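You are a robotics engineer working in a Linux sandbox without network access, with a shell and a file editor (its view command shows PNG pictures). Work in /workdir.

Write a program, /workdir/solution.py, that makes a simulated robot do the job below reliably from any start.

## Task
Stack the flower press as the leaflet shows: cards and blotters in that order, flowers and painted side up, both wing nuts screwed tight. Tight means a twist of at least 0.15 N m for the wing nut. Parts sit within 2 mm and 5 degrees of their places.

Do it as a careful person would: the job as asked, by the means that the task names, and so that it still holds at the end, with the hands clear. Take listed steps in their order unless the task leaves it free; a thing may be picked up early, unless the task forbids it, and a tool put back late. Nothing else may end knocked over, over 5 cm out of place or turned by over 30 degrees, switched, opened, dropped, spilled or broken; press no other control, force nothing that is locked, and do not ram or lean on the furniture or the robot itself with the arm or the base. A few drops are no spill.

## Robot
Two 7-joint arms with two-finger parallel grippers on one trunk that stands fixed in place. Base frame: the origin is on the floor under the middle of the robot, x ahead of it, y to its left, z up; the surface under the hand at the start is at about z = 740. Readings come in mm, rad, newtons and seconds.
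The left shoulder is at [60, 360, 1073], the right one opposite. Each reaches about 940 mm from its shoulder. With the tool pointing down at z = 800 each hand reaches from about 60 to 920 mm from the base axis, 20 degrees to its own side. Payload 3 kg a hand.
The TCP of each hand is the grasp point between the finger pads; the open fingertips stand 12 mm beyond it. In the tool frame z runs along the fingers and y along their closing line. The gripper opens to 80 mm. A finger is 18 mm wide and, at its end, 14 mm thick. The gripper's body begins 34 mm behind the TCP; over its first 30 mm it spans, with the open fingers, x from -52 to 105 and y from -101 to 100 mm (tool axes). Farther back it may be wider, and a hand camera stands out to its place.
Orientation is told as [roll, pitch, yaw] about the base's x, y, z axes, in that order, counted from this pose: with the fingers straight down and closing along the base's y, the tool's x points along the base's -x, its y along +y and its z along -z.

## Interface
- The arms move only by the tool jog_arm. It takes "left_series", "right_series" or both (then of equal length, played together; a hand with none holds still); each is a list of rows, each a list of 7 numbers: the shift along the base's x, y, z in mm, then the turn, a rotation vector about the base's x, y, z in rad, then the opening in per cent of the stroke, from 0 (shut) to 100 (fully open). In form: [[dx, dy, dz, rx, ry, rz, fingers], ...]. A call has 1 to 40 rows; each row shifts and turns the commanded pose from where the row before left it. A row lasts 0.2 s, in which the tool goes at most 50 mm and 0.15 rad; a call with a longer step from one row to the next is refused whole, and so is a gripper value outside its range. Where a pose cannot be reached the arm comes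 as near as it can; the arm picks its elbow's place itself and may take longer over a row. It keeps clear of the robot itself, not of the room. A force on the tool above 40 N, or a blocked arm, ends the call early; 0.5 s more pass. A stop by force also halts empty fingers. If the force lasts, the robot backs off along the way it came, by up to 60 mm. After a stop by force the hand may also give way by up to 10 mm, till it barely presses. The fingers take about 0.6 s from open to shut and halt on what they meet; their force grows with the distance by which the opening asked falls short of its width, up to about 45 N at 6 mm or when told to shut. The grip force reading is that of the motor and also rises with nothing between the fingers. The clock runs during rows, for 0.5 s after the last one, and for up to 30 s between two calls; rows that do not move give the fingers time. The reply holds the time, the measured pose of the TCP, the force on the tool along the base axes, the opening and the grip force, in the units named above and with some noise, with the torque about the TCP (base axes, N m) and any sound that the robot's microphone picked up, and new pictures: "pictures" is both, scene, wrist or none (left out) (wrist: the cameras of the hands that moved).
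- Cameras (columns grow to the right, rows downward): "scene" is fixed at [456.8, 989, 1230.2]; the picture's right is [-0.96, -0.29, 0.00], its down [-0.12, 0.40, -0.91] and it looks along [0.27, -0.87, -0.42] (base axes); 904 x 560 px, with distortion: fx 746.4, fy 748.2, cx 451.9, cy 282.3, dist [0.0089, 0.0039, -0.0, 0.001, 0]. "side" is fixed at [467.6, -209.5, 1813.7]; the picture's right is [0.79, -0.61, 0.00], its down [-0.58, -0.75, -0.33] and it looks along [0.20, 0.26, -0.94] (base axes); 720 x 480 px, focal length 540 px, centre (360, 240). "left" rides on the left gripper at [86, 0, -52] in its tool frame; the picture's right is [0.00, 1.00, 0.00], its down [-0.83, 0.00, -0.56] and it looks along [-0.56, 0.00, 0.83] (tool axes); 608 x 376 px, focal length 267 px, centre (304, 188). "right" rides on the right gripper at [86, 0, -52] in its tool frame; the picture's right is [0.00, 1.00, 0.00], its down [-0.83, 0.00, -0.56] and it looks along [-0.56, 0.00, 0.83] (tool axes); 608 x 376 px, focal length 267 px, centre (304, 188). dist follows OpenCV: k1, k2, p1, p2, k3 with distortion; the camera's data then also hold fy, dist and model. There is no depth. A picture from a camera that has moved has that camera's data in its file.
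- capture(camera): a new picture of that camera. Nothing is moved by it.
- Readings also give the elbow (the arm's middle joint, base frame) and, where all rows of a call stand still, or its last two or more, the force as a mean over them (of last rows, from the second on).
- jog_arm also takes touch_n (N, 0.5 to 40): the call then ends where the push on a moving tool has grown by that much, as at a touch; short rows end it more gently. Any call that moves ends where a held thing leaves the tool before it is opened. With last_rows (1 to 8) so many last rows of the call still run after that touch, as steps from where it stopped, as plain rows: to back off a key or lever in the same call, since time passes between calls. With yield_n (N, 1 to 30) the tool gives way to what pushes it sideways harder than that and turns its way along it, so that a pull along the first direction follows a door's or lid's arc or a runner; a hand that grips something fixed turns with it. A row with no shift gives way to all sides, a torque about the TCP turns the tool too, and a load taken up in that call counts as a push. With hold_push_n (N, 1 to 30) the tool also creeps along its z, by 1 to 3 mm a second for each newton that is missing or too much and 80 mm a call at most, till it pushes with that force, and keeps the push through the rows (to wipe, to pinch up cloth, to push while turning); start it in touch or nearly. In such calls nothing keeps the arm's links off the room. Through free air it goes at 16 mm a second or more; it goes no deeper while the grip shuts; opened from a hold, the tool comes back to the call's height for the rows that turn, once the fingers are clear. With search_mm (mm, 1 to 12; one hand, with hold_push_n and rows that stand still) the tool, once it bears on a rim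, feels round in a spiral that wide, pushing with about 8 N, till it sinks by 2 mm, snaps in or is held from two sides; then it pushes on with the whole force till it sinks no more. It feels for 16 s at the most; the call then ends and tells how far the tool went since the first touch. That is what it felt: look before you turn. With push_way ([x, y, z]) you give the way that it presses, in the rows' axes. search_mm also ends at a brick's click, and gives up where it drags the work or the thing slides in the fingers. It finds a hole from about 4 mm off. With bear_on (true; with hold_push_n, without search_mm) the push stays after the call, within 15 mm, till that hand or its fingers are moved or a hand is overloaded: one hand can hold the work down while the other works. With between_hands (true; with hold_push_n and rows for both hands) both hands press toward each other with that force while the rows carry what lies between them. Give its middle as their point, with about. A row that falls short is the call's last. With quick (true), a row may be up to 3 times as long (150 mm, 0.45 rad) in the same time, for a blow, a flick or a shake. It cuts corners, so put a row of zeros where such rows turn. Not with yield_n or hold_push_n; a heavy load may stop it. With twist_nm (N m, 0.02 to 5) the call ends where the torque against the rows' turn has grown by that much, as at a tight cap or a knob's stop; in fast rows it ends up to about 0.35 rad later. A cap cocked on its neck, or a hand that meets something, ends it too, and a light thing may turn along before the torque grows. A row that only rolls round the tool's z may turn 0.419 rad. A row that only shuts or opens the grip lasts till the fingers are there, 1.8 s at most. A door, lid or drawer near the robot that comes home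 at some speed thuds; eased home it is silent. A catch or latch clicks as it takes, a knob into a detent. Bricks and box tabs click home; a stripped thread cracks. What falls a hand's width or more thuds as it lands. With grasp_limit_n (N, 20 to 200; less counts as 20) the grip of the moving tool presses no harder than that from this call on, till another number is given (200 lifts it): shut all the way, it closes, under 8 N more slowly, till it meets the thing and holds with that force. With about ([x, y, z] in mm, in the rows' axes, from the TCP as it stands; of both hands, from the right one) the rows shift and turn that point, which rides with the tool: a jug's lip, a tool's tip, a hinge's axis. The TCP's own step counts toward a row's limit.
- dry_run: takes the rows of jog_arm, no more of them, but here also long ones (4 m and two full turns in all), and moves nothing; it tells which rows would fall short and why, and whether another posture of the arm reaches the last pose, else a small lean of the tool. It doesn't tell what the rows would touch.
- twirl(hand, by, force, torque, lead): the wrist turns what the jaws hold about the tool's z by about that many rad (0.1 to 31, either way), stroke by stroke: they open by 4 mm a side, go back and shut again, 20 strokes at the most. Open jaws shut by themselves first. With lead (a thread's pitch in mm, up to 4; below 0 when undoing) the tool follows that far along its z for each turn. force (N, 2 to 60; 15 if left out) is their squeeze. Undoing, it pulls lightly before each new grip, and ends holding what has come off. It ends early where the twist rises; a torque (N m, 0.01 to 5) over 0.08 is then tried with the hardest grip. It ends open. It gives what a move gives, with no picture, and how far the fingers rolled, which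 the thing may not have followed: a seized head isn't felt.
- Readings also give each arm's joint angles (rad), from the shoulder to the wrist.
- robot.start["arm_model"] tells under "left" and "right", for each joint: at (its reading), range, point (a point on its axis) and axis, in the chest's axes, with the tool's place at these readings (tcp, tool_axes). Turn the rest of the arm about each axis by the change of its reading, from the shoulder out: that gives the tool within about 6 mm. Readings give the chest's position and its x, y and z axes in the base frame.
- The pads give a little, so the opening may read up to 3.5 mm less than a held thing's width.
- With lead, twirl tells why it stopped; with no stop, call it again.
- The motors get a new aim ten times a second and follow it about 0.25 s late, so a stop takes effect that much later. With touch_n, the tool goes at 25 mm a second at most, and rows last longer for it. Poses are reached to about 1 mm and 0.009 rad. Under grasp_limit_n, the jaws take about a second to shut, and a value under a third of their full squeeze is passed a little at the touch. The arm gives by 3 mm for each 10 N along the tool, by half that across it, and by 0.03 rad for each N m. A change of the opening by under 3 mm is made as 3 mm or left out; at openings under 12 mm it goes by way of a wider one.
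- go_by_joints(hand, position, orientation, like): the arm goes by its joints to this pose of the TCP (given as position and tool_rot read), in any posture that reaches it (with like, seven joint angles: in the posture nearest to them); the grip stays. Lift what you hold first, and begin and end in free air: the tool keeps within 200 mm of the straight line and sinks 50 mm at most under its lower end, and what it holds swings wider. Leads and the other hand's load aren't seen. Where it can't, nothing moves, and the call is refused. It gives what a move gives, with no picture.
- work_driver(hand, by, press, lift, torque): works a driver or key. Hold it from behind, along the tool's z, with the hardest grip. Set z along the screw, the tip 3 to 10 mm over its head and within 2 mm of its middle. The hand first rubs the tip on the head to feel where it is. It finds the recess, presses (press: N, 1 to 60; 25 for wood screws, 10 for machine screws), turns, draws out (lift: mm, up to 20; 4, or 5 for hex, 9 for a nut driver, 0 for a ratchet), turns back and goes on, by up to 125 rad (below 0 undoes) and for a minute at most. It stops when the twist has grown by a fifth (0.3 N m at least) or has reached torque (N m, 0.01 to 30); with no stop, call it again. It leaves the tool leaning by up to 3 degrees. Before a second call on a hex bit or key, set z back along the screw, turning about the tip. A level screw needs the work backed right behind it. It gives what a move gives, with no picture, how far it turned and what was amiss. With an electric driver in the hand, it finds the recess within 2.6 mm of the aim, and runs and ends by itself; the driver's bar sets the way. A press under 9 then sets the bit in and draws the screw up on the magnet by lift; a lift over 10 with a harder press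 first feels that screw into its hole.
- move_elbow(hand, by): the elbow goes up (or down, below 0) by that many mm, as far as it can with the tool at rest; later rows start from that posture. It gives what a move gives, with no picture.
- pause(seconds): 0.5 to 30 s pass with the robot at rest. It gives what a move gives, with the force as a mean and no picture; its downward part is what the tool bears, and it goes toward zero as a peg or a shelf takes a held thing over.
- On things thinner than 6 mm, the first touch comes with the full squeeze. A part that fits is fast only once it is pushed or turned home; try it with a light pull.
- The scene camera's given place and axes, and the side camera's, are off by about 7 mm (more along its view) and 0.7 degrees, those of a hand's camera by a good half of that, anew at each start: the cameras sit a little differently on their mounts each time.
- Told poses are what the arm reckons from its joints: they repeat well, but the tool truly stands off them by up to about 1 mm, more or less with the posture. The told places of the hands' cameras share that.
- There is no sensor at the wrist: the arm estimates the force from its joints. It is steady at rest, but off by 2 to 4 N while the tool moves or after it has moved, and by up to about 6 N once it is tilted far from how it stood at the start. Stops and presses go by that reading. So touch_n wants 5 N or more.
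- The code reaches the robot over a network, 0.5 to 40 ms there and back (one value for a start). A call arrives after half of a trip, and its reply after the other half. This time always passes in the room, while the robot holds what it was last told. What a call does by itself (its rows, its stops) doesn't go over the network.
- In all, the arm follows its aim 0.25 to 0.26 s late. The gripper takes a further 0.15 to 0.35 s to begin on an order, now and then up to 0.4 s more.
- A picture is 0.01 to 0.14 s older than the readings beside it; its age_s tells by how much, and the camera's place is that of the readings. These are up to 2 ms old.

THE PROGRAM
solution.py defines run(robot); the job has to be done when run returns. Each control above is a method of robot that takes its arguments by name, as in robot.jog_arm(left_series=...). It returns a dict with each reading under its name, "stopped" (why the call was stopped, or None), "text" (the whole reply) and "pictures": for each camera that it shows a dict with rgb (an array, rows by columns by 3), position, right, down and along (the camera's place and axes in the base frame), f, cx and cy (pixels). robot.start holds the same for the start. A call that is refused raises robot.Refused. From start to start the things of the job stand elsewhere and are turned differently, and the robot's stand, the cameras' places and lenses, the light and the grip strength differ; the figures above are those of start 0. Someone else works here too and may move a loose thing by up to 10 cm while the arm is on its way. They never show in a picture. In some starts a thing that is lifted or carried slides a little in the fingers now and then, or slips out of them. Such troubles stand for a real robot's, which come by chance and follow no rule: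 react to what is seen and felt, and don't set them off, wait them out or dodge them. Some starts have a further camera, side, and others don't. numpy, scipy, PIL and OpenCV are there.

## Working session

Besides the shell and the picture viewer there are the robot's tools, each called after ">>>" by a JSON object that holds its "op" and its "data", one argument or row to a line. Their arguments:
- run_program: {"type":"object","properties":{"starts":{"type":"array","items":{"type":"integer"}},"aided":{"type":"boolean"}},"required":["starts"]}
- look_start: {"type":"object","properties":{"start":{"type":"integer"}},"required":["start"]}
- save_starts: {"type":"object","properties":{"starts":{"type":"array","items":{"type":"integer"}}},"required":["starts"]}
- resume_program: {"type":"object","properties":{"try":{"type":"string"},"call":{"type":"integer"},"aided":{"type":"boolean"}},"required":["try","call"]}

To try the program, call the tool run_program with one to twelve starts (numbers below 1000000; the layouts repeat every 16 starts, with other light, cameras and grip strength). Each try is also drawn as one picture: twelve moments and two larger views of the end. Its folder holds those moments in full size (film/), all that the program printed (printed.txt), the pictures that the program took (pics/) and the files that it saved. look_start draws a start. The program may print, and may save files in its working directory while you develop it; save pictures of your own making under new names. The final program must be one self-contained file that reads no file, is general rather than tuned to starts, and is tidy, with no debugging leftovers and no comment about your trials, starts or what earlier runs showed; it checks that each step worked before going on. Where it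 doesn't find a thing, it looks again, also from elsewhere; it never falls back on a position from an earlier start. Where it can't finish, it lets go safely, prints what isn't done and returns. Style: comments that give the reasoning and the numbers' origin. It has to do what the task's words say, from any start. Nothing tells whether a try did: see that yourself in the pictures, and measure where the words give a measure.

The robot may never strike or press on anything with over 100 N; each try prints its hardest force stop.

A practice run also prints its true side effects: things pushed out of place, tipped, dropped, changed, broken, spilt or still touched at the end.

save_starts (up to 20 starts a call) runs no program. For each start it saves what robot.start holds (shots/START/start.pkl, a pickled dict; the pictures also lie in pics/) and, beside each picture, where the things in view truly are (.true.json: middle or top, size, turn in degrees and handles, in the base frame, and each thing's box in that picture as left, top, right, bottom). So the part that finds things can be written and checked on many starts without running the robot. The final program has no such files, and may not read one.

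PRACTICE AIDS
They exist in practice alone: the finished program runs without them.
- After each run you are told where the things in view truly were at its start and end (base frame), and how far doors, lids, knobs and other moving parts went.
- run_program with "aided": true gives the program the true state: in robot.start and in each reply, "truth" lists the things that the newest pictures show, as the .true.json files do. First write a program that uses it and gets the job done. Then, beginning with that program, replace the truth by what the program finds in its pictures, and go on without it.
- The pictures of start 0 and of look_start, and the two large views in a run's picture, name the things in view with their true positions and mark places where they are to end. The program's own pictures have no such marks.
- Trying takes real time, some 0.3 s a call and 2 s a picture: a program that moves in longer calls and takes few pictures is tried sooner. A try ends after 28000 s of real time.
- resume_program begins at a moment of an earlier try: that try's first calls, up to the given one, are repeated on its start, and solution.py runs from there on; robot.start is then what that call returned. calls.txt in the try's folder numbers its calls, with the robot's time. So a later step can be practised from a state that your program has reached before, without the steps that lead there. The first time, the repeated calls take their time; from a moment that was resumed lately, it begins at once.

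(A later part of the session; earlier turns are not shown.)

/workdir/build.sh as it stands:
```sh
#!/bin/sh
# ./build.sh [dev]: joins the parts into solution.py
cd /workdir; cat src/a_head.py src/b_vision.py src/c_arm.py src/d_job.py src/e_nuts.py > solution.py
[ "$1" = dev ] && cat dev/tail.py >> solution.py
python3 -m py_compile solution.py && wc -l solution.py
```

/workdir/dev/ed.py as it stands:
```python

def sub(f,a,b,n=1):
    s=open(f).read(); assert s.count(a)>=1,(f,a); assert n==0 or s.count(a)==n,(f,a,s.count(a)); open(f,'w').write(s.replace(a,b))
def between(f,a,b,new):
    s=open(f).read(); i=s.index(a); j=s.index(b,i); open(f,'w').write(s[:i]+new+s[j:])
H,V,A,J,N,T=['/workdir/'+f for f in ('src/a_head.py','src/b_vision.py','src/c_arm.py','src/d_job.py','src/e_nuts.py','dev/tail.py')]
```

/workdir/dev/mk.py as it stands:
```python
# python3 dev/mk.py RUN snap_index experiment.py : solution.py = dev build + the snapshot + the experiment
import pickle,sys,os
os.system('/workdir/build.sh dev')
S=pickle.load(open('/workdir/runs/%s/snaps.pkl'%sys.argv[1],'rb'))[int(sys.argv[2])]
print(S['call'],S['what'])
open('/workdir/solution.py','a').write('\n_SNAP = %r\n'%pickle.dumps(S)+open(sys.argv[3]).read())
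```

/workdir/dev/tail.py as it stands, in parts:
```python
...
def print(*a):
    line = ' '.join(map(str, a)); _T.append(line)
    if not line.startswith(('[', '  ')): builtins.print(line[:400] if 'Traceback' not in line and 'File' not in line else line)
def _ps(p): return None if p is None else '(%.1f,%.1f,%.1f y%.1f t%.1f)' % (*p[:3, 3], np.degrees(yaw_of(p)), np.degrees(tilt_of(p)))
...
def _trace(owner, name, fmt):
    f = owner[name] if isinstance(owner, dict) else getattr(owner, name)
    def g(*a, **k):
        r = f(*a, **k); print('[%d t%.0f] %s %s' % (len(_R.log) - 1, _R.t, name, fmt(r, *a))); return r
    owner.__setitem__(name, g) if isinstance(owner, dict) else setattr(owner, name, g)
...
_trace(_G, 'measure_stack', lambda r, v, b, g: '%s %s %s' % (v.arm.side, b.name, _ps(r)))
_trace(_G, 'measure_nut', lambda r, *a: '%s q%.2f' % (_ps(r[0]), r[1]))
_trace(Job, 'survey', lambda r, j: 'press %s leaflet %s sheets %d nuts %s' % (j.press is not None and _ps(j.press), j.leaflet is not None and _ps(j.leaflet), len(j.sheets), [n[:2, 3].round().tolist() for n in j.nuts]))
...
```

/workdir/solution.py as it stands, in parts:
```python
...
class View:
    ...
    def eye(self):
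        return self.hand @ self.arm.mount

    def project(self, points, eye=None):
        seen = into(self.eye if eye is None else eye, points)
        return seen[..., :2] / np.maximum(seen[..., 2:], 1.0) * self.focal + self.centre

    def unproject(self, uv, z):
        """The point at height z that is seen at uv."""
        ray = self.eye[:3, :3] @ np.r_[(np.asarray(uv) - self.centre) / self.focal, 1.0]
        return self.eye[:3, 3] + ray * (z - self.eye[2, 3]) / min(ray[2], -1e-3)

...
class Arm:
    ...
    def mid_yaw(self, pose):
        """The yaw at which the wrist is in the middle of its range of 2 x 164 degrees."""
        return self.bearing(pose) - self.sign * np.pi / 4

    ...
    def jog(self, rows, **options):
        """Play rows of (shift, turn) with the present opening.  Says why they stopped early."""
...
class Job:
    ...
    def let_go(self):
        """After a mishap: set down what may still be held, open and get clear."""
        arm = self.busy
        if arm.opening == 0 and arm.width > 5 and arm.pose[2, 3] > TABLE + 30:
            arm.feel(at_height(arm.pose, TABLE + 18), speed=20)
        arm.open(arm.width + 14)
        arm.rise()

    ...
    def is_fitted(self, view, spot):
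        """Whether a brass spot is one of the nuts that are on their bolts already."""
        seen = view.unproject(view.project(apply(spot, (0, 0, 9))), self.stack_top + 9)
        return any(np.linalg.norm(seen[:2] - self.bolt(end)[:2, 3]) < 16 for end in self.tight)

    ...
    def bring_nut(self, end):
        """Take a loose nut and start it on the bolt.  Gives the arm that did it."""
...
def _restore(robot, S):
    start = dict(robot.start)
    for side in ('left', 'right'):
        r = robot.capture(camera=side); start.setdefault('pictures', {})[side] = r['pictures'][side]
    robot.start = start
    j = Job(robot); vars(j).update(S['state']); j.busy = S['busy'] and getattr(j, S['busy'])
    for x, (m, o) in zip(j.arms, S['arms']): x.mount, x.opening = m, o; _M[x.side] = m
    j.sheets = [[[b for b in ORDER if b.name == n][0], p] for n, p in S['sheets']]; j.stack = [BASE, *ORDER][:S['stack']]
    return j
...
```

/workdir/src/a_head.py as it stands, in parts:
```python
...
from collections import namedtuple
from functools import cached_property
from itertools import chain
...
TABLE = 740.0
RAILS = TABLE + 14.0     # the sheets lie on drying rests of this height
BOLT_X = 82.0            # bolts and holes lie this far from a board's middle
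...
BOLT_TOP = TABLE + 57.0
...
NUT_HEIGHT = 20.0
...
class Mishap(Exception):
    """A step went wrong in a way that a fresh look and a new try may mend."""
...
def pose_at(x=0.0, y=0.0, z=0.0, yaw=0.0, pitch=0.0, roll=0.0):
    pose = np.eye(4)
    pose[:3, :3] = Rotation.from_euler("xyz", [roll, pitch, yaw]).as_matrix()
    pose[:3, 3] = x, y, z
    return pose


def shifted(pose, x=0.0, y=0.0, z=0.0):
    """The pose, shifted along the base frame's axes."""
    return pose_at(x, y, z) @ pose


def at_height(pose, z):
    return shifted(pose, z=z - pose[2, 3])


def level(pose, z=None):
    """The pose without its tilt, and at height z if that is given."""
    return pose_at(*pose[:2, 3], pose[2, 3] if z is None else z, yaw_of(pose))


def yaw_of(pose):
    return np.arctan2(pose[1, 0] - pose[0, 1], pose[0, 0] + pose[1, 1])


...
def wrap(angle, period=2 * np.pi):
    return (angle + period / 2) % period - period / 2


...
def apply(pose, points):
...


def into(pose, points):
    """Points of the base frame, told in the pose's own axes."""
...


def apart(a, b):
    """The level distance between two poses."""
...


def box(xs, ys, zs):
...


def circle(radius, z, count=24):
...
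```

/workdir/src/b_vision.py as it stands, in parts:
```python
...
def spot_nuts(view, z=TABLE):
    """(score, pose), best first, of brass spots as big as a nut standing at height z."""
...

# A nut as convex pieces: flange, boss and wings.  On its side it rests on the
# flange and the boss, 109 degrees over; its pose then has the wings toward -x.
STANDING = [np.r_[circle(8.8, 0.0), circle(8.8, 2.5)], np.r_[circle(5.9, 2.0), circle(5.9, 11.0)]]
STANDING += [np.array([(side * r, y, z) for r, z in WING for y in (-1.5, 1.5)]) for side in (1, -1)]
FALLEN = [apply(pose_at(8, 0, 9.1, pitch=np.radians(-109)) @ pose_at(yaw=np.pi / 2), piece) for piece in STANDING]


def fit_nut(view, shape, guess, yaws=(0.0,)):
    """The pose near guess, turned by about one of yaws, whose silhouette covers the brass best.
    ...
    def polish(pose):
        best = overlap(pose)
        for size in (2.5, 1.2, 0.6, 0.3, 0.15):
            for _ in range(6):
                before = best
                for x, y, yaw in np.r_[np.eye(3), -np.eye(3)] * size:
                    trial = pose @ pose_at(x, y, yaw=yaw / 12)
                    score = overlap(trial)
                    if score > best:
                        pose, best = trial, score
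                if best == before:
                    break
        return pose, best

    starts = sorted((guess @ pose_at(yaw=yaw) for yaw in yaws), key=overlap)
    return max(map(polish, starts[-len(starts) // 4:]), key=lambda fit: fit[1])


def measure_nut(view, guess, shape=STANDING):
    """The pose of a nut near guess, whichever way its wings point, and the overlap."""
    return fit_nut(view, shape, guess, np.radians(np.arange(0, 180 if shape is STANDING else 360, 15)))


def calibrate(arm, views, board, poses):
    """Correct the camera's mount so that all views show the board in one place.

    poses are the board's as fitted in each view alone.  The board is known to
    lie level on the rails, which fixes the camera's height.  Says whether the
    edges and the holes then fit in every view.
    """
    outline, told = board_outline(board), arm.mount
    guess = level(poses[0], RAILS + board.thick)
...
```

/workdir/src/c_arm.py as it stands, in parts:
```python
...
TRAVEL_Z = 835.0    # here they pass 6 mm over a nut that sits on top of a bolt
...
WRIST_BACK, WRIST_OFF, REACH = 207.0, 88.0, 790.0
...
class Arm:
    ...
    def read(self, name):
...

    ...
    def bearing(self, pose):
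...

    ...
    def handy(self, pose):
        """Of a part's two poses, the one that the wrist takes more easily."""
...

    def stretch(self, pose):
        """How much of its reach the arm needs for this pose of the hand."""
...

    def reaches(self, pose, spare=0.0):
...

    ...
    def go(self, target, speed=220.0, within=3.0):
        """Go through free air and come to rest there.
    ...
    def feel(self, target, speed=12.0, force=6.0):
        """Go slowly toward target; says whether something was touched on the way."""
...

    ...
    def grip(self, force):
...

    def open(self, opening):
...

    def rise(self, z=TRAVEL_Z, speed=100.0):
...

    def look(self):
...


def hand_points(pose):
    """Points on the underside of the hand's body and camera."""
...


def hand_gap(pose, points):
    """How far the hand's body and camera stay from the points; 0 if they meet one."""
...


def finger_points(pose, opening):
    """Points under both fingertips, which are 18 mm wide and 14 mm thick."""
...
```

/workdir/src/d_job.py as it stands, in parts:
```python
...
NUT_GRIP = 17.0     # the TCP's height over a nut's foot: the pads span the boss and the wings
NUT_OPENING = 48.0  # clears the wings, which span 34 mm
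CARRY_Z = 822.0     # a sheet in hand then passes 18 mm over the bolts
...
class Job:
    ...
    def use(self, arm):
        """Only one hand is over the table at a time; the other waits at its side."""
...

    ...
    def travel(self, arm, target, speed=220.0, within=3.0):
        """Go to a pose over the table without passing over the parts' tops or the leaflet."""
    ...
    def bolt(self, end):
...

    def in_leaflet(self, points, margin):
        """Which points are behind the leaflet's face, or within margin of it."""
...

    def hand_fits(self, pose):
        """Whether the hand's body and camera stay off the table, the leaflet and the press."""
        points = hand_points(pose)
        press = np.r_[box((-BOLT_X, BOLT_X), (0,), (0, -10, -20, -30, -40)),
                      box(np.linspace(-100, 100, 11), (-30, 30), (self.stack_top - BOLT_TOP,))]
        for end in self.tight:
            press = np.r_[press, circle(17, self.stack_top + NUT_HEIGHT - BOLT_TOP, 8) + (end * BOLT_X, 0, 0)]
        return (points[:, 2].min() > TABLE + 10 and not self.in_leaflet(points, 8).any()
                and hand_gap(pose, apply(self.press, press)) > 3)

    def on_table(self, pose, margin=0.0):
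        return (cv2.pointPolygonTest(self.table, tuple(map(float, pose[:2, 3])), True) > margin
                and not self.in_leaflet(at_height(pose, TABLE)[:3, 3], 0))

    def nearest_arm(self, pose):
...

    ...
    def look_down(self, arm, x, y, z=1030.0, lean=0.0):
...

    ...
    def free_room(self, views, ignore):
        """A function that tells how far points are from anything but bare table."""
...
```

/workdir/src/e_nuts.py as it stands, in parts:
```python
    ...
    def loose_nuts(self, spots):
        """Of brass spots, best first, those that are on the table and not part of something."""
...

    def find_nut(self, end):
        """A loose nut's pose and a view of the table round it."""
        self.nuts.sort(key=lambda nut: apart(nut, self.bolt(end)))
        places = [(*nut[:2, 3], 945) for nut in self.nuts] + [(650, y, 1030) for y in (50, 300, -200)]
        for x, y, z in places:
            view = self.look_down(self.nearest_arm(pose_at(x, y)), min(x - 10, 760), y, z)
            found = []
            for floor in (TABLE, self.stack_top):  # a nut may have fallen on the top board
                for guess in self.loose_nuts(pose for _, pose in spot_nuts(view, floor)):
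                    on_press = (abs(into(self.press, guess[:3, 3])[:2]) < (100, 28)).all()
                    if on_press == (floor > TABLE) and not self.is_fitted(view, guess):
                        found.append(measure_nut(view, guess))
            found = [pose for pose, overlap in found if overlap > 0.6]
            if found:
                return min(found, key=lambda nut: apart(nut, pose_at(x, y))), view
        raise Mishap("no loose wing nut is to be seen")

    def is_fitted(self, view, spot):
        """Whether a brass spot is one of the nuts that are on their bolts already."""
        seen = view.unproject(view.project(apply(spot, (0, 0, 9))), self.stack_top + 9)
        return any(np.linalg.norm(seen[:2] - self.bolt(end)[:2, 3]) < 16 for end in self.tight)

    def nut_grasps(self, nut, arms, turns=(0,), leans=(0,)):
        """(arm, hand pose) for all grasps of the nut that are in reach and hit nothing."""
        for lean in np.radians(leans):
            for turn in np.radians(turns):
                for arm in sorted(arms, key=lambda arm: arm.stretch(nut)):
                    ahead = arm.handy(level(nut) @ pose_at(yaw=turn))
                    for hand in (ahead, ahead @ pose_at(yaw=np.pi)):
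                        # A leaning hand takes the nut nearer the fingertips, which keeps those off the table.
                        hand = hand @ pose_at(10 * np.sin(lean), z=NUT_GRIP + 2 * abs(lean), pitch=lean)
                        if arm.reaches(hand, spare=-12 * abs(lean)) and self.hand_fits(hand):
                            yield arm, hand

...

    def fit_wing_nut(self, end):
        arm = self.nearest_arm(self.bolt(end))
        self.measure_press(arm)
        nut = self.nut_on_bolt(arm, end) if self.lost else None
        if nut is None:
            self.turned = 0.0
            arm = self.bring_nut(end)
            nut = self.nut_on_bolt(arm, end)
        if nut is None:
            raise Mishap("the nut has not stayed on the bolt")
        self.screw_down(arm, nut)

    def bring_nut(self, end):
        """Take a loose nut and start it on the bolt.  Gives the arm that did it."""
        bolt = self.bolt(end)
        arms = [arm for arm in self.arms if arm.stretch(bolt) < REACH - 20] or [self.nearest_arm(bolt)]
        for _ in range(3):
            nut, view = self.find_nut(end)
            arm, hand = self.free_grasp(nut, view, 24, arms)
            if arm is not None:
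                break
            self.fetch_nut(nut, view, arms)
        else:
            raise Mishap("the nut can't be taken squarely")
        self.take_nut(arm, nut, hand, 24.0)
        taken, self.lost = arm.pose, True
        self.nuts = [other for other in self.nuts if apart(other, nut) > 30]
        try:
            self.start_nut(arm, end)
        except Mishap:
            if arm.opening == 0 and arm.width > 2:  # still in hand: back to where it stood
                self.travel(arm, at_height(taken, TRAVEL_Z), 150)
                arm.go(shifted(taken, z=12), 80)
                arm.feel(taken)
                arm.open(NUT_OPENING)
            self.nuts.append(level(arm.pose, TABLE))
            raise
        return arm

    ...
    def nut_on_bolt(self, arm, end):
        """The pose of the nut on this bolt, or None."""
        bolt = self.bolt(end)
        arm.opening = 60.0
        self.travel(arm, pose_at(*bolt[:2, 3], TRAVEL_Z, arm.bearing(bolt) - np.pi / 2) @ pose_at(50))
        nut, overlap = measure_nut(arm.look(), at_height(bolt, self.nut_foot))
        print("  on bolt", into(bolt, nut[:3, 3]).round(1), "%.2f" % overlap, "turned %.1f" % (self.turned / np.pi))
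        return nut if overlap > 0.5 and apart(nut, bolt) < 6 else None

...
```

View /tmp/o.png

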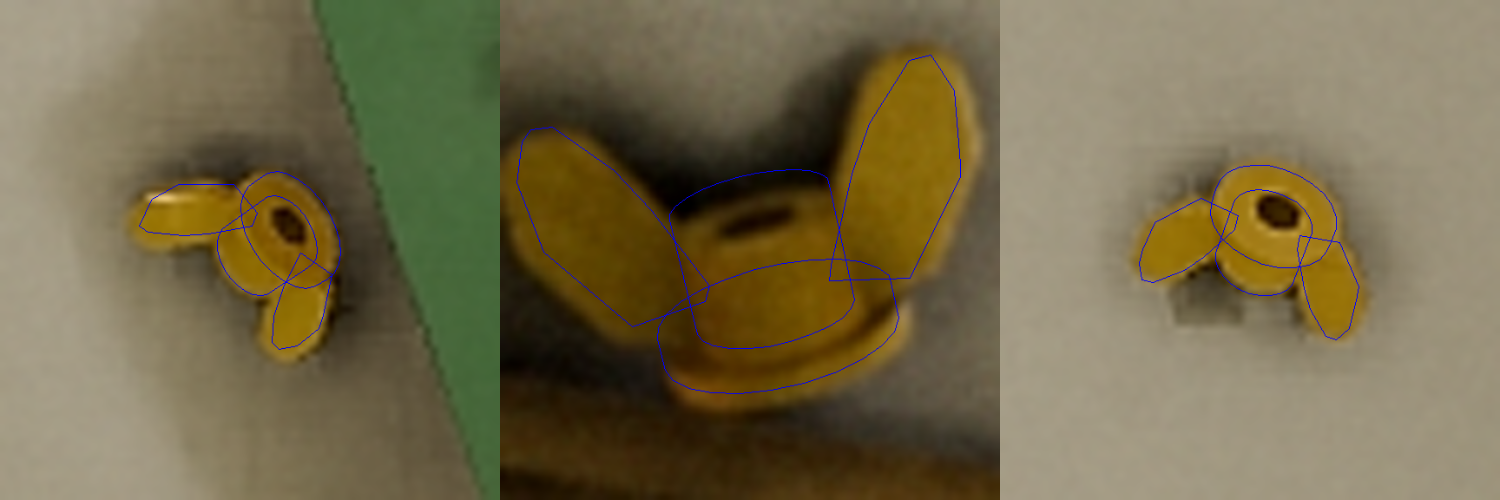

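```bash
cd /workdir && cat > /tmp/e.py <<'EOF'
exec(open('/workdir/dev/ed.py').read())
between(N,"    def find_nut(self, end):","    def is_fitted(",'''    def find_nut(self, end):
        """A loose nut's pose, its shape (STANDING or FALLEN), and a view of the table round it."""
        self.nuts.sort(key=lambda nut: apart(nut, self.bolt(end)))
        places = [(*nut[:2, 3], 945) for nut in self.nuts] + [(650, y, 1030) for y in (50, 300, -200)]
        for x, y, z in places:
            view = self.look_down(self.nearest_arm(pose_at(x, y)), min(x - 10, 760), y, z)
            found = []
            for floor in (TABLE, self.stack_top):  # a nut may have fallen on the top board
                for guess in self.loose_nuts(pose for _, pose in spot_nuts(view, floor)):
                    on_press = (abs(into(self.press, guess[:3, 3])[:2]) < (100, 28)).all()
                    if on_press == (floor > TABLE) and not self.is_fitted(view, guess):
                        found.append(measure_nut(view, guess))
            found = [(pose, shape) for pose, shape, overlap in found if overlap > 0.6]
            if found:
                return *min(found, key=lambda nut: apart(nut[0], pose_at(x, y))), view
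        raise Mishap("no loose wing nut is to be seen")

''')
between(N,"    def nut_grasps(","    def fit_wing_nut(",'''    def nut_grasps(self, nut, arms, height=NUT_GRIP, turns=(0,), leans=(0,)):
        """(arm, hand pose) for all grasps of the nut that are in reach and hit nothing."""
        for lean in np.radians(leans):
            for turn in np.radians(turns):
                for arm in sorted(arms, key=lambda arm: arm.stretch(nut)):
                    ahead = arm.handy(level(nut) @ pose_at(yaw=turn))
                    for hand in (ahead, ahead @ pose_at(yaw=np.pi)):
                        # A leaning hand takes the nut nearer the fingertips, which keeps those off the table.
                        hand = hand @ pose_at(10 * np.sin(lean), z=height + 2 * abs(lean), pitch=lean)
                        if arm.reaches(hand, spare=-12 * abs(lean)) and self.hand_fits(hand):
                            yield arm, hand

    def righting_grasps(self, nut):
        """The same for a fallen nut, taken by its wing tips with the camera leaning down over them."""
        hand = nut @ pose_at(-3.5, z=FALLEN_GRIP, pitch=-0.28)
        return [(arm, hand) for arm in sorted(self.arms, key=lambda arm: arm.stretch(hand))
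                if arm.reaches(hand) and self.hand_fits(hand)]

    def room_round(self, nut, views):
        return self.free_room(views, apply(nut, np.r_[circle(22, 0), circle(22, NUT_HEIGHT)]))

    def free_grasp(self, nut, view, opening, grasps):
        """The first of the grasps that leaves room for the open fingers, or (None, None)."""
        room_at = self.room_round(nut, [view])
        return next(((arm, hand) for arm, hand in grasps
                     if nut[2, 3] > TABLE or room_at(finger_points(hand, opening)) > 0), (None, None))

    def free_place(self, arm, nut, view, fits):
        """The shortest shift that takes the nut to bare table and for which fits(shift) holds.

        Also says whether the straight way there is bare, too.
        """
        room_at = self.room_round(nut, [view, self.look_down(arm, 540, (nut[1, 3] + self.press[1, 3]) / 2)])
        steps = np.arange(-300, 301, 15.0)
        for shift in sorted(box(steps, steps, (TABLE - nut[2, 3],)), key=np.linalg.norm):
            if room_at(nut[None, :3, 3] + shift) > 38 and fits(shift):
                return shift, room_at(nut[:3, 3] + np.linspace(0, shift, 20)) > 25
        raise Mishap("there is no free place for the nut")

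    def take_nut(self, arm, nut, shape, hand, opening):
        """Look at the nut from just above the grasp, correct the grasp by that, and grip."""
        grasp = np.linalg.inv(nut) @ hand
        self.use(arm)
        arm.opening = 60.0
        self.travel(arm, at_height(hand, TRAVEL_Z))
        arm.go(shifted(hand, z=36) if self.hand_fits(shifted(hand, z=36)) else arm.pose, 120)
        seen, overlap = fit_nut(arm.look(), shape, nut)
        print("  take_nut %.2f %.1f" % (overlap, apart(seen, nut)))
        if overlap < 0.45 or apart(seen, nut) > 6:
            raise Mishap("the nut is not where it was")
        hand = seen @ grasp
        arm.opening = opening
        arm.go(shifted(hand, z=18), 60, within=0.3)
        arm.feel(shifted(arm.pose, z=-18), speed=20)
        arm.grip(30)
        if not 8 < arm.width < 37:
            raise Mishap("the fingers missed the nut")

    def nut_moved(self, nut, place):
        self.nuts = [other for other in self.nuts if apart(other, nut) > 30] + [level(place, TABLE)]

    def fetch_nut(self, nut, shape, view, wanted):
        """Shift a nut by any grasp that can be had, to a place where wanted(pose) gives a grasp."""
        turns, leans = (0, 15, -15, 90, 30, -30, 75, -75, 45, -45, 60, -60), (0, 8, -8, 16, 22, 28, 32, 36)
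        height = NUT_GRIP if shape is STANDING else FALLEN_GRIP
        arm, hand = self.free_grasp(nut, view, 42, self.nut_grasps(nut, self.arms, height, turns, leans))
        if arm is None:
            raise Mishap("there is no room to take the nut")
        # The closing pads swing wings that are a little off into line, and else pinch their tips.
        off = wrap(yaw_of(hand) - yaw_of(nut), np.pi)
        held = nut @ pose_at(yaw=off if abs(off) < 0.93 else 0.0)

        def fits(shift):
            there = shifted(hand, *shift)
            return (arm.reaches(there) and self.hand_fits(there)
                    and all(any(wanted(shifted(held, *shift + (x, y, 0)) @ pose_at(yaw=yaw)))
                            for x, y, yaw in box((-8, 8), (-8, 8), (-0.3, 0.3))))

        shift, bare = self.free_place(arm, nut, view, fits)
        self.take_nut(arm, nut, shape, hand, 42.0)
        hand = arm.pose
        # Where nothing is in the way it skims the table, so that a slip leaves it standing.
        skim = bare and all(self.hand_fits(shifted(hand, *step)) for step in np.linspace(0, shift, 20))
        high, there = hand[2, 3] + 5 if skim else TRAVEL_Z, shifted(hand, *shift)
        arm.go(at_height(hand, high), 60)
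        arm.go(at_height(there, high), 80)
        arm.go(shifted(there, z=5), 60)
        arm.feel(there, speed=8)
        arm.open(NUT_OPENING)
        arm.rise()
        self.nut_moved(nut, there)

    def right_nut(self, arm, nut, hand, view):
        """Stand a fallen nut up by tipping the hand that holds it.

        From 109 degrees over, the 76 that the table leaves room for bring it
        within 45 of upright; let go from there, it settles on its flange.
        """
        def tipped(shift):
            place = shifted(nut, *shift)
            pose = pose_at(*place[:2, 3], 0, arm.bearing(place) - arm.sign * np.pi / 2, pitch=1.05)
            return shifted(pose, z=RAILS + 2 - hand_points(pose)[:, 2].min())

        def fits(shift):
            there = tipped(shift)
            return (arm.reaches(there, spare=40) and self.hand_fits(there)
                    and not self.in_leaflet(apply(there, (0, 0, WRIST_BACK)), 120))

        there = tipped(self.free_place(arm, nut, view, fits)[0])
        self.take_nut(arm, nut, FALLEN, hand, 42.0)
        arm.rise(870, 60)
        arm.go(at_height(there, 870), 120)
        arm.go(shifted(there, z=12), 80)
        arm.feel(there)
        arm.open(NUT_OPENING)
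        arm.rise(870)
        self.nut_moved(nut, there)

''')
between(N,"        for _ in range(3):\n            nut, view","        taken, self.lost",'''        for _ in range(6):
            nut, shape, view = self.find_nut(end)
            wanted = partial(self.nut_grasps, arms=arms) if shape is STANDING else self.righting_grasps
            arm, hand = self.free_grasp(nut, view, 24 if shape is STANDING else 42, wanted(nut))
            if arm is None:
                self.fetch_nut(nut, shape, view, wanted)
            elif shape is FALLEN:
                self.right_nut(arm, nut, hand, view)
            else:
                break
        else:
            raise Mishap("the nut can't be taken squarely")
        self.take_nut(arm, nut, STANDING, hand, 24.0)
''')
sub(H,"from functools import cached_property","from functools import cached_property, partial")
sub(N,"        nut, overlap = measure_nut(arm.look(), at_height(bolt, self.nut_foot))","        nut, overlap = fit_nut(arm.look(), STANDING, at_height(bolt, self.nut_foot), ALL_ROUND[:12])")
between(V,"def measure_nut(","def calibrate(",'''def measure_nut(view, guess):
    """The pose and the shape of a loose nut near guess, and the overlap.

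    Seen with its wings across, a standing nut looks nearly like a fallen one,
    which must therefore fit better by a margin.
    """
    standing, overlap = fit_nut(view, STANDING, guess, ALL_ROUND[:12])
    fallen, other = fit_nut(view, FALLEN, guess, ALL_ROUND)
    return (fallen, FALLEN, other) if other > overlap + 0.02 else (standing, STANDING, overlap)


''')
sub(V,"FALLEN = [apply(pose_at(8, 0, 9.1, pitch=np.radians(-109)) @ pose_at(yaw=np.pi / 2), piece) for piece in STANDING]\n",
"""FALLEN = [apply(pose_at(8, 0, 9.1, pitch=np.radians(-109)) @ pose_at(yaw=np.pi / 2), piece)
          for piece in STANDING]
ALL_ROUND = np.radians(np.arange(0, 360, 15))
""")
sub(V,"""On its side it rests on the
# flange and the boss, 109 degrees over; its pose then has the wings toward -x.""","""On its side it rests on the
# flange and the wing tips, 109 degrees over; its pose then has the wings toward -x.""")
sub(J,"NUT_OPENING = 48.0","FALLEN_GRIP = 14.3  # the same for a fallen nut, whose wing tips lie 2 to 6 mm over the table\nNUT_OPENING = 48.0")
between(J,"    def hand_fits(","    def on_table(",'''    def hand_fits(self, pose):
        """Whether the hand's body and camera stay off the table, the leaflet, the press and the nuts."""
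        points = hand_points(pose)
        press = np.r_[box((-BOLT_X, BOLT_X), (0,), (0, -10, -20, -30, -40)),
                      box(np.linspace(-100, 100, 11), (-30, 30), (self.stack_top - BOLT_TOP,))]
        nuts = self.nuts + [at_height(self.bolt(end), self.stack_top) for end in self.tight]
        things = [apply(self.press, press)] + [apply(nut, circle(17, NUT_HEIGHT, 8)) for nut in nuts]
        return (points[:, 2].min() > TABLE + 10 and not self.in_leaflet(points, 8).any()
                and hand_gap(pose, np.concatenate(things)) > 3)

''')
sub(T,"_trace(_G, 'measure_nut', lambda r, *a: '%s q%.2f' % (_ps(r[0]), r[1]))","_trace(_G, 'measure_nut', lambda r, *a: '%s %s q%.2f' % (_ps(r[0]), 'up' if r[1] is STANDING else 'FALLEN', r[2]))\n_trace(Job, 'right_nut', lambda r, j, *a: _ps(j.nuts[-1]))")
EOF
python3 /tmp/e.py; python3 - <<'EOF'
import pickle
for i,s in enumerate(pickle.load(open('/workdir/runs/027_start25/snaps.pkl','rb'))): print(i,s['call'],s['what'],s['busy'])
EOF
cat dev/x2.py; grep -n "DROP" runs/027_start25/trace.txt | tail -3; sed -n 528,540p runs/027_start25/calls.txt | cut -c1-150
```

```text
0 31 bring the base within reach left
1 53 lay the card left
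2 103 lay the pansy blotter left
3 151 lay the card right
4 200 lay the fern blotter left
5 252 lay the card right
6 300 lay the daisy blotter left
7 348 lay the card right
8 367 lay the top board left
9 418 screw a wing nut on right
10 510 screw a wing nut on left

def _nut(robot):
    T = robot.log[-1][2]['truth']; T = T['things'] if isinstance(T, dict) else T
    return [t for t in T if 'nut' in t['name'] and t['centre'][2] < 780]
def _run(robot):
    S = pickle.loads(_SNAP); j = _restore(robot, S)
    arm = j.right
    spot = pose_at(690, -40)
    def tip(lean, side, floor=12):
        hand = pose_at(*spot[:2, 3], 0, arm.bearing(spot) + side * np.pi / 2, np.radians(lean))
        hand = shifted(hand, z=TABLE + floor - hand_points(hand)[:, 2].min())
        arm.rise(speed=60)
        j.travel(arm, at_height(hand, 880), 150)
        print('joints', arm.read('joint angles'), arm.read('elbow'), j.hand_fits(hand))
        arm.go(shifted(hand, z=25), 80); t = arm.feel(hand, speed=20)
        print('at', t, _ps(arm.pose), _nut(robot))
        robot.capture(camera='scene')
        arm.open(50); arm.rise(880); print('fell', lean, _nut(robot))
    def first():
        nut, view = j.find_nut(-1)
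        _, hand = j.free_grasp(nut, view, 42, [arm], (90,))
        j.take_nut(arm, nut, hand, 42.0); print('width', arm.width)
        try: tip(75, 1)
        except Mishap: print(_nut(robot)); raise
    j.retry('x', first)
    for lean in (75, 68, 82):
        t = _nut(robot)[0]; v = j.look_down(arm, t['centre'][0] - 10, t['centre'][1], 945); print(_nut(robot))
        break
81:DROP 381 top board f0.35 ([730.0, -46.0, 755.0], -114.0, 5, 'off press', [35.0, -213.0])
92:DROP 438 nut f0.88 ([755.0, 170.0, 750.0], 34.0, 0, 'off press', [133.0, -18.0])
121:DROP 530 nut f0.73 ([602.0, 79.0, 746.0], -133.0, 109, 'off press', [-43.0, -53.0])
528 827.8 s jog_arm
529 829.9 s jog_arm
530 829.9 s capture
531 831.3 s jog_arm
532 834.8 s jog_arm
533 838.3 s jog_arm
534 838.4 s capture
535 842.8 s jog_arm
536 842.8 s capture
537 846.7 s jog_arm
538 846.7 s capture
539 850.1 s jog_arm
540 853.8 s jog_arm
```

```bash
cd /workdir && cat > dev/x4.py <<'EOF'

import random
def _nut():
    _R.capture(camera='scene')
    T = _R.log[-1][2]['truth']; T = T['things'] if isinstance(T, dict) else T
    return [(t['centre'], t['yaw'], t['tilt']) for t in T if 'nut' in t['name'] and np.hypot(*(np.array(t['centre'][:2]) - _J.bolt(1)[:2, 3])) > 10]
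def _s(j, arm, end):
    # throws the nut down somewhere near the press, tilted
    arm.rise(870, 80)
    while True:
        x, y = _rnd.uniform(-130, 130), _rnd.choice((-1, 1)) * _rnd.uniform(45, 130)
        p = j.press @ pose_at(x, y)
        hand = pose_at(*p[:2, 3], 850, arm.mid_yaw(p) + _rnd.uniform(-1.5, 1.5), pitch=0.9)
        if arm.reaches(hand, 30) and j.hand_fits(hand) and j.on_table(p, 80) and not j.in_leaflet(p[:3, 3], 200): break
    arm.go(at_height(hand, 880)); arm.go(hand); arm.open(50); arm.jog(np.zeros((4, 6))); n = _nut()
    print('THROWN', len(_R.log) - 1, n, n and into(j.press, n[0][0])[:2].round())
    raise Mishap('thrown')
Job.start_nut = _s
_rn = Job.right_nut
def _r(j, *a):
    _rn(j, *a); print('RIGHTED', len(_R.log) - 1, _nut(), j.nuts[-1][:2, 3].round())
Job.right_nut = _r
_fn = Job.fetch_nut
def _f(j, *a):
    _fn(j, *a); print('FETCHED', len(_R.log) - 1, _nut())
Job.fetch_nut = _f
def _run(robot):
    global _J, _rnd
    _rnd = random.Random(_SEED)
    _J = j = _restore(robot, pickle.loads(_SNAP)); j.nuts = [level(j.busy.pose, TABLE)]
    for k in range(_N):
        try: j.bring_nut(-1)
        except Mishap as why:
            if 'thrown' not in str(why): print('MISHAP', len(_R.log) - 1, why, _nut())
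            j.let_go()
EOF
python3 dev/mk.py 027_start25 10 dev/x4.py; echo "_SEED='a'; _N=10" >> solution.py
```

```text
1676 solution.py
510 screw a wing nut on
```

>>> {"op": "resume_program", "data": {
  "try": "027_start25",
  "call": 531,
  "aided": true
}}

```text
start 25: the program ran to its end; ended at 904 s after 70 calls; force stops 1, the hardest at 40 N; side effects: none; picture: runs/028_start25/film.png
truly, at the start (base frame, mm): press base middle [644.0, 153.0, 768.0], turned 20.0 degrees; press card middle [529.0, 371.0, 756.0], turned -96.0 degrees; pansy blotter middle [699.0, -153.0, 755.0], turned -86.0 degrees; press card middle [615.0, 365.0, 756.0], turned -95.0 degrees; fern blotter middle [527.0, -160.0, 755.0], turned -86.0 degrees; press card middle [700.0, 358.0, 756.0], turned -94.0 degrees; daisy blotter middle [613.0, -156.0, 755.0], turned -88.0 degrees; press card middle [786.0, 352.0, 756.0], turned -93.0 degrees; top board middle [785.0, -149.0, 759.0], turned -87.0 degrees; wing nut middle [791.0, 120.0, 750.0], turned 180.0 degrees; wing nut middle [654.0, -18.0, 750.0], turned -128.0 degrees; drying rest middle [656.0, -155.0, 747.0], turned -87.0 degrees; drying rest middle [657.0, 362.0, 747.0], turned -94.0 degrees
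truly, at the end (base frame, mm): press base middle [625.0, 143.0, 768.0], turned 19.0 degrees; press card middle [626.0, 143.0, 754.0], turned 20.0 degrees; pansy blotter middle [626.0, 143.0, 757.0], turned -160.0 degrees; press card middle [626.0, 143.0, 761.0], turned 20.0 degrees; fern blotter middle [625.0, 143.0, 764.0], turned -161.0 degrees; press card middle [625.0, 143.0, 767.0], turned 19.0 degrees; daisy blotter middle [625.0, 143.0, 771.0], turned -160.0 degrees; press card middle [626.0, 143.0, 774.0], turned 20.0 degrees; top board middle [625.0, 144.0, 781.0], turned -160.0 degrees; wing nut middle [703.0, 170.0, 802.0], turned 74.0 degrees; wing nut middle [602.0, 79.0, 746.0], turned -133.0 degrees; drying rest middle [655.0, -154.0, 747.0], turned -87.0 degrees; drying rest middle [657.0, 362.0, 747.0], turned -94.0 degrees; leaflet middle [992.0, 96.0, 873.0], turned -97.0 degrees
MISHAP 7 the nut is not where it was [([602.0, 79.0, 746.0], -133.0, 109)]
MISHAP 12 the left arm was stopped: stopped in row 10 (left hand): the force on the tool passed its limit at 40 N (the readings are from after the stop) (hand on the other arm); the commanded pose is now the measured one [([602.0, 79.0, 746.0], -133.0, 109)]
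MISHAP 20 the left arm can't get there [([602.0, 79.0, 746.0], -133.0, 109)]
MISHAP 28 the left arm can't get there [([602.0, 79.0, 746.0], -133.0, 109)]
MISHAP 32 there is no room to take the nut [([602.0, 79.0, 746.0], -133.0, 109)]
MISHAP 40 the left arm can't get there [([602.0, 79.0, 746.0], -133.0, 109)]
MISHAP 48 the left arm can't get there [([602.0, 79.0, 746.0], -133.0, 109)]
MISHAP 52 there is no room to take the nut [([602.0, 79.0, 746.0], -133.0, 109)]
MISHAP 60 the left arm can't get there [([602.0, 79.0, 746.0], -133.0, 109)]
MISHAP 68 the left arm can't get there [([602.0, 79.0, 746.0], -133.0, 109)]
END t=904 calls=71
```

```bash
cd /workdir && cat runs/028_start25/trace.txt | cut -c1-200 | head -20; cat dev/calls.py; python3 - <<'EOF'
import pickle
L=pickle.load(open('/workdir/runs/028_start25/log.pkl','rb'))
for k in (0,3,5,6,7,12): 
    d=L[k][2]; print(k,L[k][0],list(L[k][1])[:1],d.get('left_position'),d.get('right_position'))
EOF
```

```text
[4 t834] measure_nut (800.9,76.3,740.0 y94.9 t0.0) up q0.58
[4 t834] measure_nut (712.1,157.6,786.4 y89.2 t0.0) up q0.70
  take_nut 0.88 12.3
MISHAP 7 the nut is not where it was [([602.0, 79.0, 746.0], -133.0, 109)]
[11 t845] measure_nut (813.0,66.9,740.0 y-174.2 t0.0) up q0.78
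[11 t845] measure_nut (724.5,145.4,786.4 y-178.2 t0.0) up q0.79
MISHAP 12 the left arm was stopped: stopped in row 10 (left hand): the force on the tool passed its limit at 40 N (the readings are from after the stop) (hand on the other arm); the commanded pose is 
MISHAP 20 the left arm can't get there [([602.0, 79.0, 746.0], -133.0, 109)]
MISHAP 28 the left arm can't get there [([602.0, 79.0, 746.0], -133.0, 109)]
[32 t869] measure_nut (817.6,59.3,740.0 y174.6 t0.0) up q0.72
MISHAP 32 there is no room to take the nut [([602.0, 79.0, 746.0], -133.0, 109)]
[36 t872] measure_nut (820.0,56.2,740.0 y170.5 t0.0) up q0.56
MISHAP 40 the left arm can't get there [([602.0, 79.0, 746.0], -133.0, 109)]
[44 t880] measure_nut (817.9,63.6,740.0 y-174.2 t0.0) up q0.56
MISHAP 48 the left arm can't get there [([602.0, 79.0, 746.0], -133.0, 109)]
[52 t888] measure_nut (821.4,57.6,740.0 y170.2 t0.0) FALLEN q0.78
MISHAP 52 there is no room to take the nut [([602.0, 79.0, 746.0], -133.0, 109)]
MISHAP 60 the left arm can't get there [([602.0, 79.0, 746.0], -133.0, 109)]
MISHAP 68 the left arm can't get there [([602.0, 79.0, 746.0], -133.0, 109)]
END t=904 calls=71
import pickle,sys,numpy as np
L=pickle.load(open('/workdir/runs/%s/log.pkl'%sys.argv[1],'rb'))
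want=sys.argv[4:] 
for n in range(int(sys.argv[2]),min(int(sys.argv[3]),len(L))):
    name,kw,r=L[n]; T=r.get('truth') or []; T=T['things'] if isinstance(T,dict) else T
    tr=[(t['centre'],t['yaw'],t['tilt']) for t in T if any(w in t['name'] for w in want)]
    if name!='jog_arm': print(n,name,tr); continue
    h='left' if 'left_series' in kw else 'right'; s=np.array(kw[h+'_series'])
    print(n,h[0],len(s),s[:,:6].sum(0).round(1)[[0,1,2,5]].tolist(),int(s[-1,6]),[v for k,v in kw.items() if 'series' not in k],r[h+'_position'],r[h+'_tool_rot'][2],'F',r[h+'_contact_force'],'tw',r[h+'_wrist_torque'][2],'w',r[h+'_grip_width'],(r['stopped'] or '')[:18],str(tr).replace('.0','')[1:-1])
0 start [] [429.9, 480.6, 980.6] [575.9, 79.7, 834.6]
3 jog_arm ['left_series'] [420.4, 480.9, 945.2] [575.9, 79.6, 834.6]
5 jog_arm ['left_series'] [711.8, 157.3, 834.2] [576.2, 79.9, 834.7]
6 jog_arm ['left_series'] [712.0, 158.4, 839.3] [576.3, 79.8, 834.7]
7 capture ['camera'] None None
12 jog_arm ['left_series'] [636.5, 242.7, 867.9] [575.6, 80.2, 835.4]
```

```bash
cd /workdir && cat > /tmp/e.py <<'EOF'
exec(open('/workdir/dev/ed.py').read())
between(N,"        seen = view.unproject(view.project(apply(spot, (0, 0, 9)))","    def nut_grasps(",'''        eye = view.eye[:3, 3]
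        ray = apply(spot, (0, 0, 9)) - eye
        fitted = (at_height(self.bolt(end), self.stack_top + 10)[:3, 3] for end in self.tight)
        return any(np.linalg.norm(np.cross(ray, nut - eye)) < 18 * np.linalg.norm(ray) for nut in fitted)

''')
sub(T,"j.busy = S['busy'] and getattr(j, S['busy'])","j.busy = max(j.arms, key=lambda a: a.pose[0, 3] - abs(a.pose[1, 3]))")
EOF
python3 /tmp/e.py; python3 dev/mk.py 027_start25 10 dev/x4.py; echo "_SEED='a'; _N=10" >> solution.py
```

```text
1678 solution.py
510 screw a wing nut on
```

>>> {"op": "resume_program", "data": {
  "try": "027_start25",
  "call": 531,
  "aided": true
}}

```text
start 25: the program ran to its end; ended at 947 s after 103 calls; force stops 0; side effects: none; picture: runs/029_start25/film.png
truly, at the start (base frame, mm): press base middle [644.0, 153.0, 768.0], turned 20.0 degrees; press card middle [529.0, 371.0, 756.0], turned -96.0 degrees; pansy blotter middle [699.0, -153.0, 755.0], turned -86.0 degrees; press card middle [615.0, 365.0, 756.0], turned -95.0 degrees; fern blotter middle [527.0, -160.0, 755.0], turned -86.0 degrees; press card middle [700.0, 358.0, 756.0], turned -94.0 degrees; daisy blotter middle [613.0, -156.0, 755.0], turned -88.0 degrees; press card middle [786.0, 352.0, 756.0], turned -93.0 degrees; top board middle [785.0, -149.0, 759.0], turned -87.0 degrees; wing nut middle [791.0, 120.0, 750.0], turned 180.0 degrees; wing nut middle [654.0, -18.0, 750.0], turned -128.0 degrees; drying rest middle [656.0, -155.0, 747.0], turned -87.0 degrees; drying rest middle [657.0, 362.0, 747.0], turned -94.0 degrees
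truly, at the end (base frame, mm): press base middle [625.0, 143.0, 768.0], turned 19.0 degrees; press card middle [626.0, 143.0, 754.0], turned 20.0 degrees; pansy blotter middle [626.0, 143.0, 757.0], turned -160.0 degrees; press card middle [626.0, 143.0, 761.0], turned 20.0 degrees; fern blotter middle [625.0, 143.0, 764.0], turned -161.0 degrees; press card middle [625.0, 143.0, 767.0], turned 19.0 degrees; daisy blotter middle [625.0, 143.0, 771.0], turned -160.0 degrees; press card middle [626.0, 143.0, 774.0], turned 20.0 degrees; top board middle [625.0, 144.0, 781.0], turned -160.0 degrees; wing nut middle [703.0, 170.0, 802.0], turned 74.0 degrees; wing nut middle [602.0, 79.0, 746.0], turned -133.0 degrees; drying rest middle [655.0, -154.0, 747.0], turned -87.0 degrees; drying rest middle [657.0, 362.0, 747.0], turned -94.0 degrees; leaflet middle [992.0, 96.0, 873.0], turned -97.0 degrees
MISHAP 10 the nut is not where it was [([602.0, 79.0, 746.0], -133.0, 109)]
MISHAP 20 the nut is not where it was [([602.0, 79.0, 746.0], -133.0, 109)]
MISHAP 30 the nut is not where it was [([602.0, 79.0, 746.0], -133.0, 109)]
MISHAP 40 the nut is not where it was [([602.0, 79.0, 746.0], -133.0, 109)]
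MISHAP 50 the nut is not where it was [([602.0, 79.0, 746.0], -133.0, 109)]
MISHAP 60 the nut is not where it was [([602.0, 79.0, 746.0], -133.0, 109)]
MISHAP 70 the nut is not where it was [([602.0, 79.0, 746.0], -133.0, 109)]
MISHAP 80 the nut is not where it was [([602.0, 79.0, 746.0], -133.0, 109)]
MISHAP 90 the nut is not where it was [([602.0, 79.0, 746.0], -133.0, 109)]
MISHAP 100 the nut is not where it was [([602.0, 79.0, 746.0], -133.0, 109)]
END t=947 calls=104
```

```bash
cd /workdir && cat runs/029_start25/trace.txt | cut -c1-200 | head -8; python3 dev/calls.py 029_start25 1 11; ls runs/029_start25/pics | head; python3 - <<'EOF'
import cv2,glob,numpy as np,os
f=sorted(glob.glob('/workdir/runs/029_start25/pics/*.png'),key=lambda f:int(os.path.basename(f).split('_')[0]))
print(f[:6])
ims=[cv2.imread(x) for x in f if 'scene' not in x and 'side' not in x][2:6]
cv2.imwrite('/tmp/o.png',np.vstack([np.hstack(ims[:2]),np.hstack(ims[2:4])]))
EOF
```

```text
[5 t838] measure_nut (600.0,80.4,740.0 y137.0 t0.0) FALLEN q0.75
  take_nut 0.06 0.5
MISHAP 10 the nut is not where it was [([602.0, 79.0, 746.0], -133.0, 109)]
[15 t850] measure_nut (600.3,80.6,740.0 y134.8 t0.0) FALLEN q0.74
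  take_nut 0.25 28.1
MISHAP 20 the nut is not where it was [([602.0, 79.0, 746.0], -133.0, 109)]
[25 t861] measure_nut (600.6,81.0,740.0 y135.5 t0.0) FALLEN q0.75
  take_nut 0.25 27.1
1 capture []
2 capture []
3 r 15 [-145.9, -559.7, 145.4, -0.4] 87 [] [430.3, -480.5, 980.6] 1.569 F [-0.5, 1.0, 1.4] tw -0.11 w 70.3  
4 l 13 [135.9, -400.8, -35.6, 1.6] 100 [] [565.3, 79.7, 944.4] -0.005 F [0.1, -0.5, -0.9] tw -0.14 w 79.9  
5 capture []
6 l 4 [-25.3, 32.0, 85.6, 0.0] 100 [] [540.5, 112.6, 1030.2] 0.003 F [-0.1, -1.7, -0.4] tw -0.18 w 79.9  
7 capture []
8 l 12 [59.9, -33.5, -195.2, -1.3] 75 [] [599.6, 79.6, 834.9] -1.274 F [-0.1, -0.4, 0.5] tw 0.01 w 59.6  
9 l 3 [0.8, -0.5, -44.3, -0.0] 75 [] [600.4, 79.0, 791.5] -1.271 F [0.1, -0.1, 0.9] tw -0.13 w 59.6  
10 capture []
585_left.json
585_left.png
586_right.json
586_right.png
589_left.json
589_left.png
591_left.json
591_left.png
594_left.json
594_left.png
['/workdir/runs/029_start25/pics/585_left.png', '/workdir/runs/029_start25/pics/586_right.png', '/workdir/runs/029_start25/pics/589_left.png', '/workdir/runs/029_start25/pics/591_left.png', '/workdir/runs/029_start25/pics/594_left.png', '/workdir/runs/029_start25/pics/595_scene.png']
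```

View /tmp/o.png

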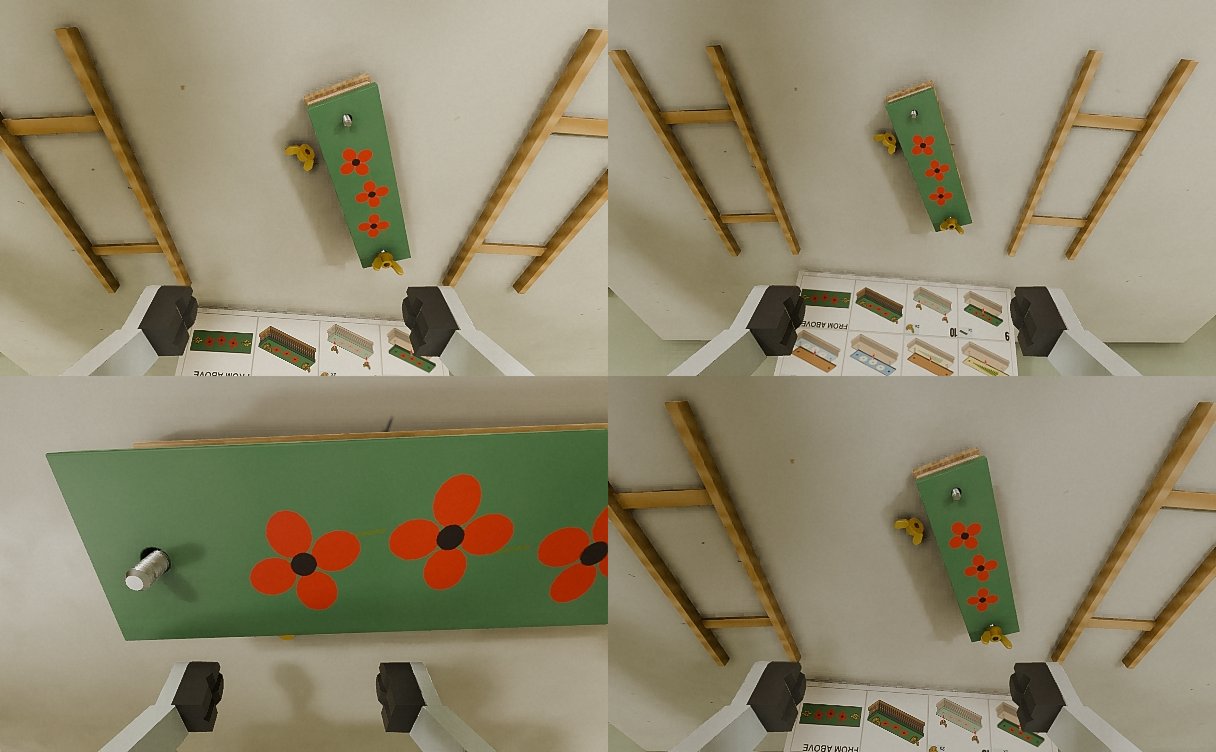

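```bash
cd /workdir && cat > /tmp/e.py <<'EOF'
exec(open('/workdir/dev/ed.py').read())
between(N,"    def take_nut(","        arm.opening = opening\n        arm.go(shifted(hand, z=18)",'''    def stack_hides(self, nut, eye):
        """Whether the stack, or a rim of 12 mm round it, stands between the eye and a nut on the table."""
        sight = into(at_height(self.press, self.stack_top), np.linspace(eye[:3, 3], apply(nut, (0, 0, 5)), 30))
        return ((abs(sight[:, :2]) < (112, 42)).all(1) & (sight[:, 2] < 0)).any()

    def take_nut(self, arm, nut, shape, hand, opening):
        """Look at the nut from just above the grasp, correct the grasp by that, and grip."""
        self.use(arm)
        arm.opening = 60.0
        self.travel(arm, at_height(hand, TRAVEL_Z))
        if self.hand_fits(shifted(hand, z=36)):
            arm.go(shifted(hand, z=36), 120)
        if not self.stack_hides(nut, arm.pose @ arm.mount):
            seen, overlap = fit_nut(arm.look(), shape, nut)
            print("  take_nut %.2f %.1f" % (overlap, apart(seen, nut)))
            if overlap < 0.45 or apart(seen, nut) > 6:
                raise Mishap("the nut is not where it was")
            hand = seen @ np.linalg.inv(nut) @ hand
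''')
EOF
python3 /tmp/e.py; python3 dev/mk.py 027_start25 10 dev/x4.py; echo "_SEED='a'; _N=10" >> solution.py
```

```text
1684 solution.py
510 screw a wing nut on
```

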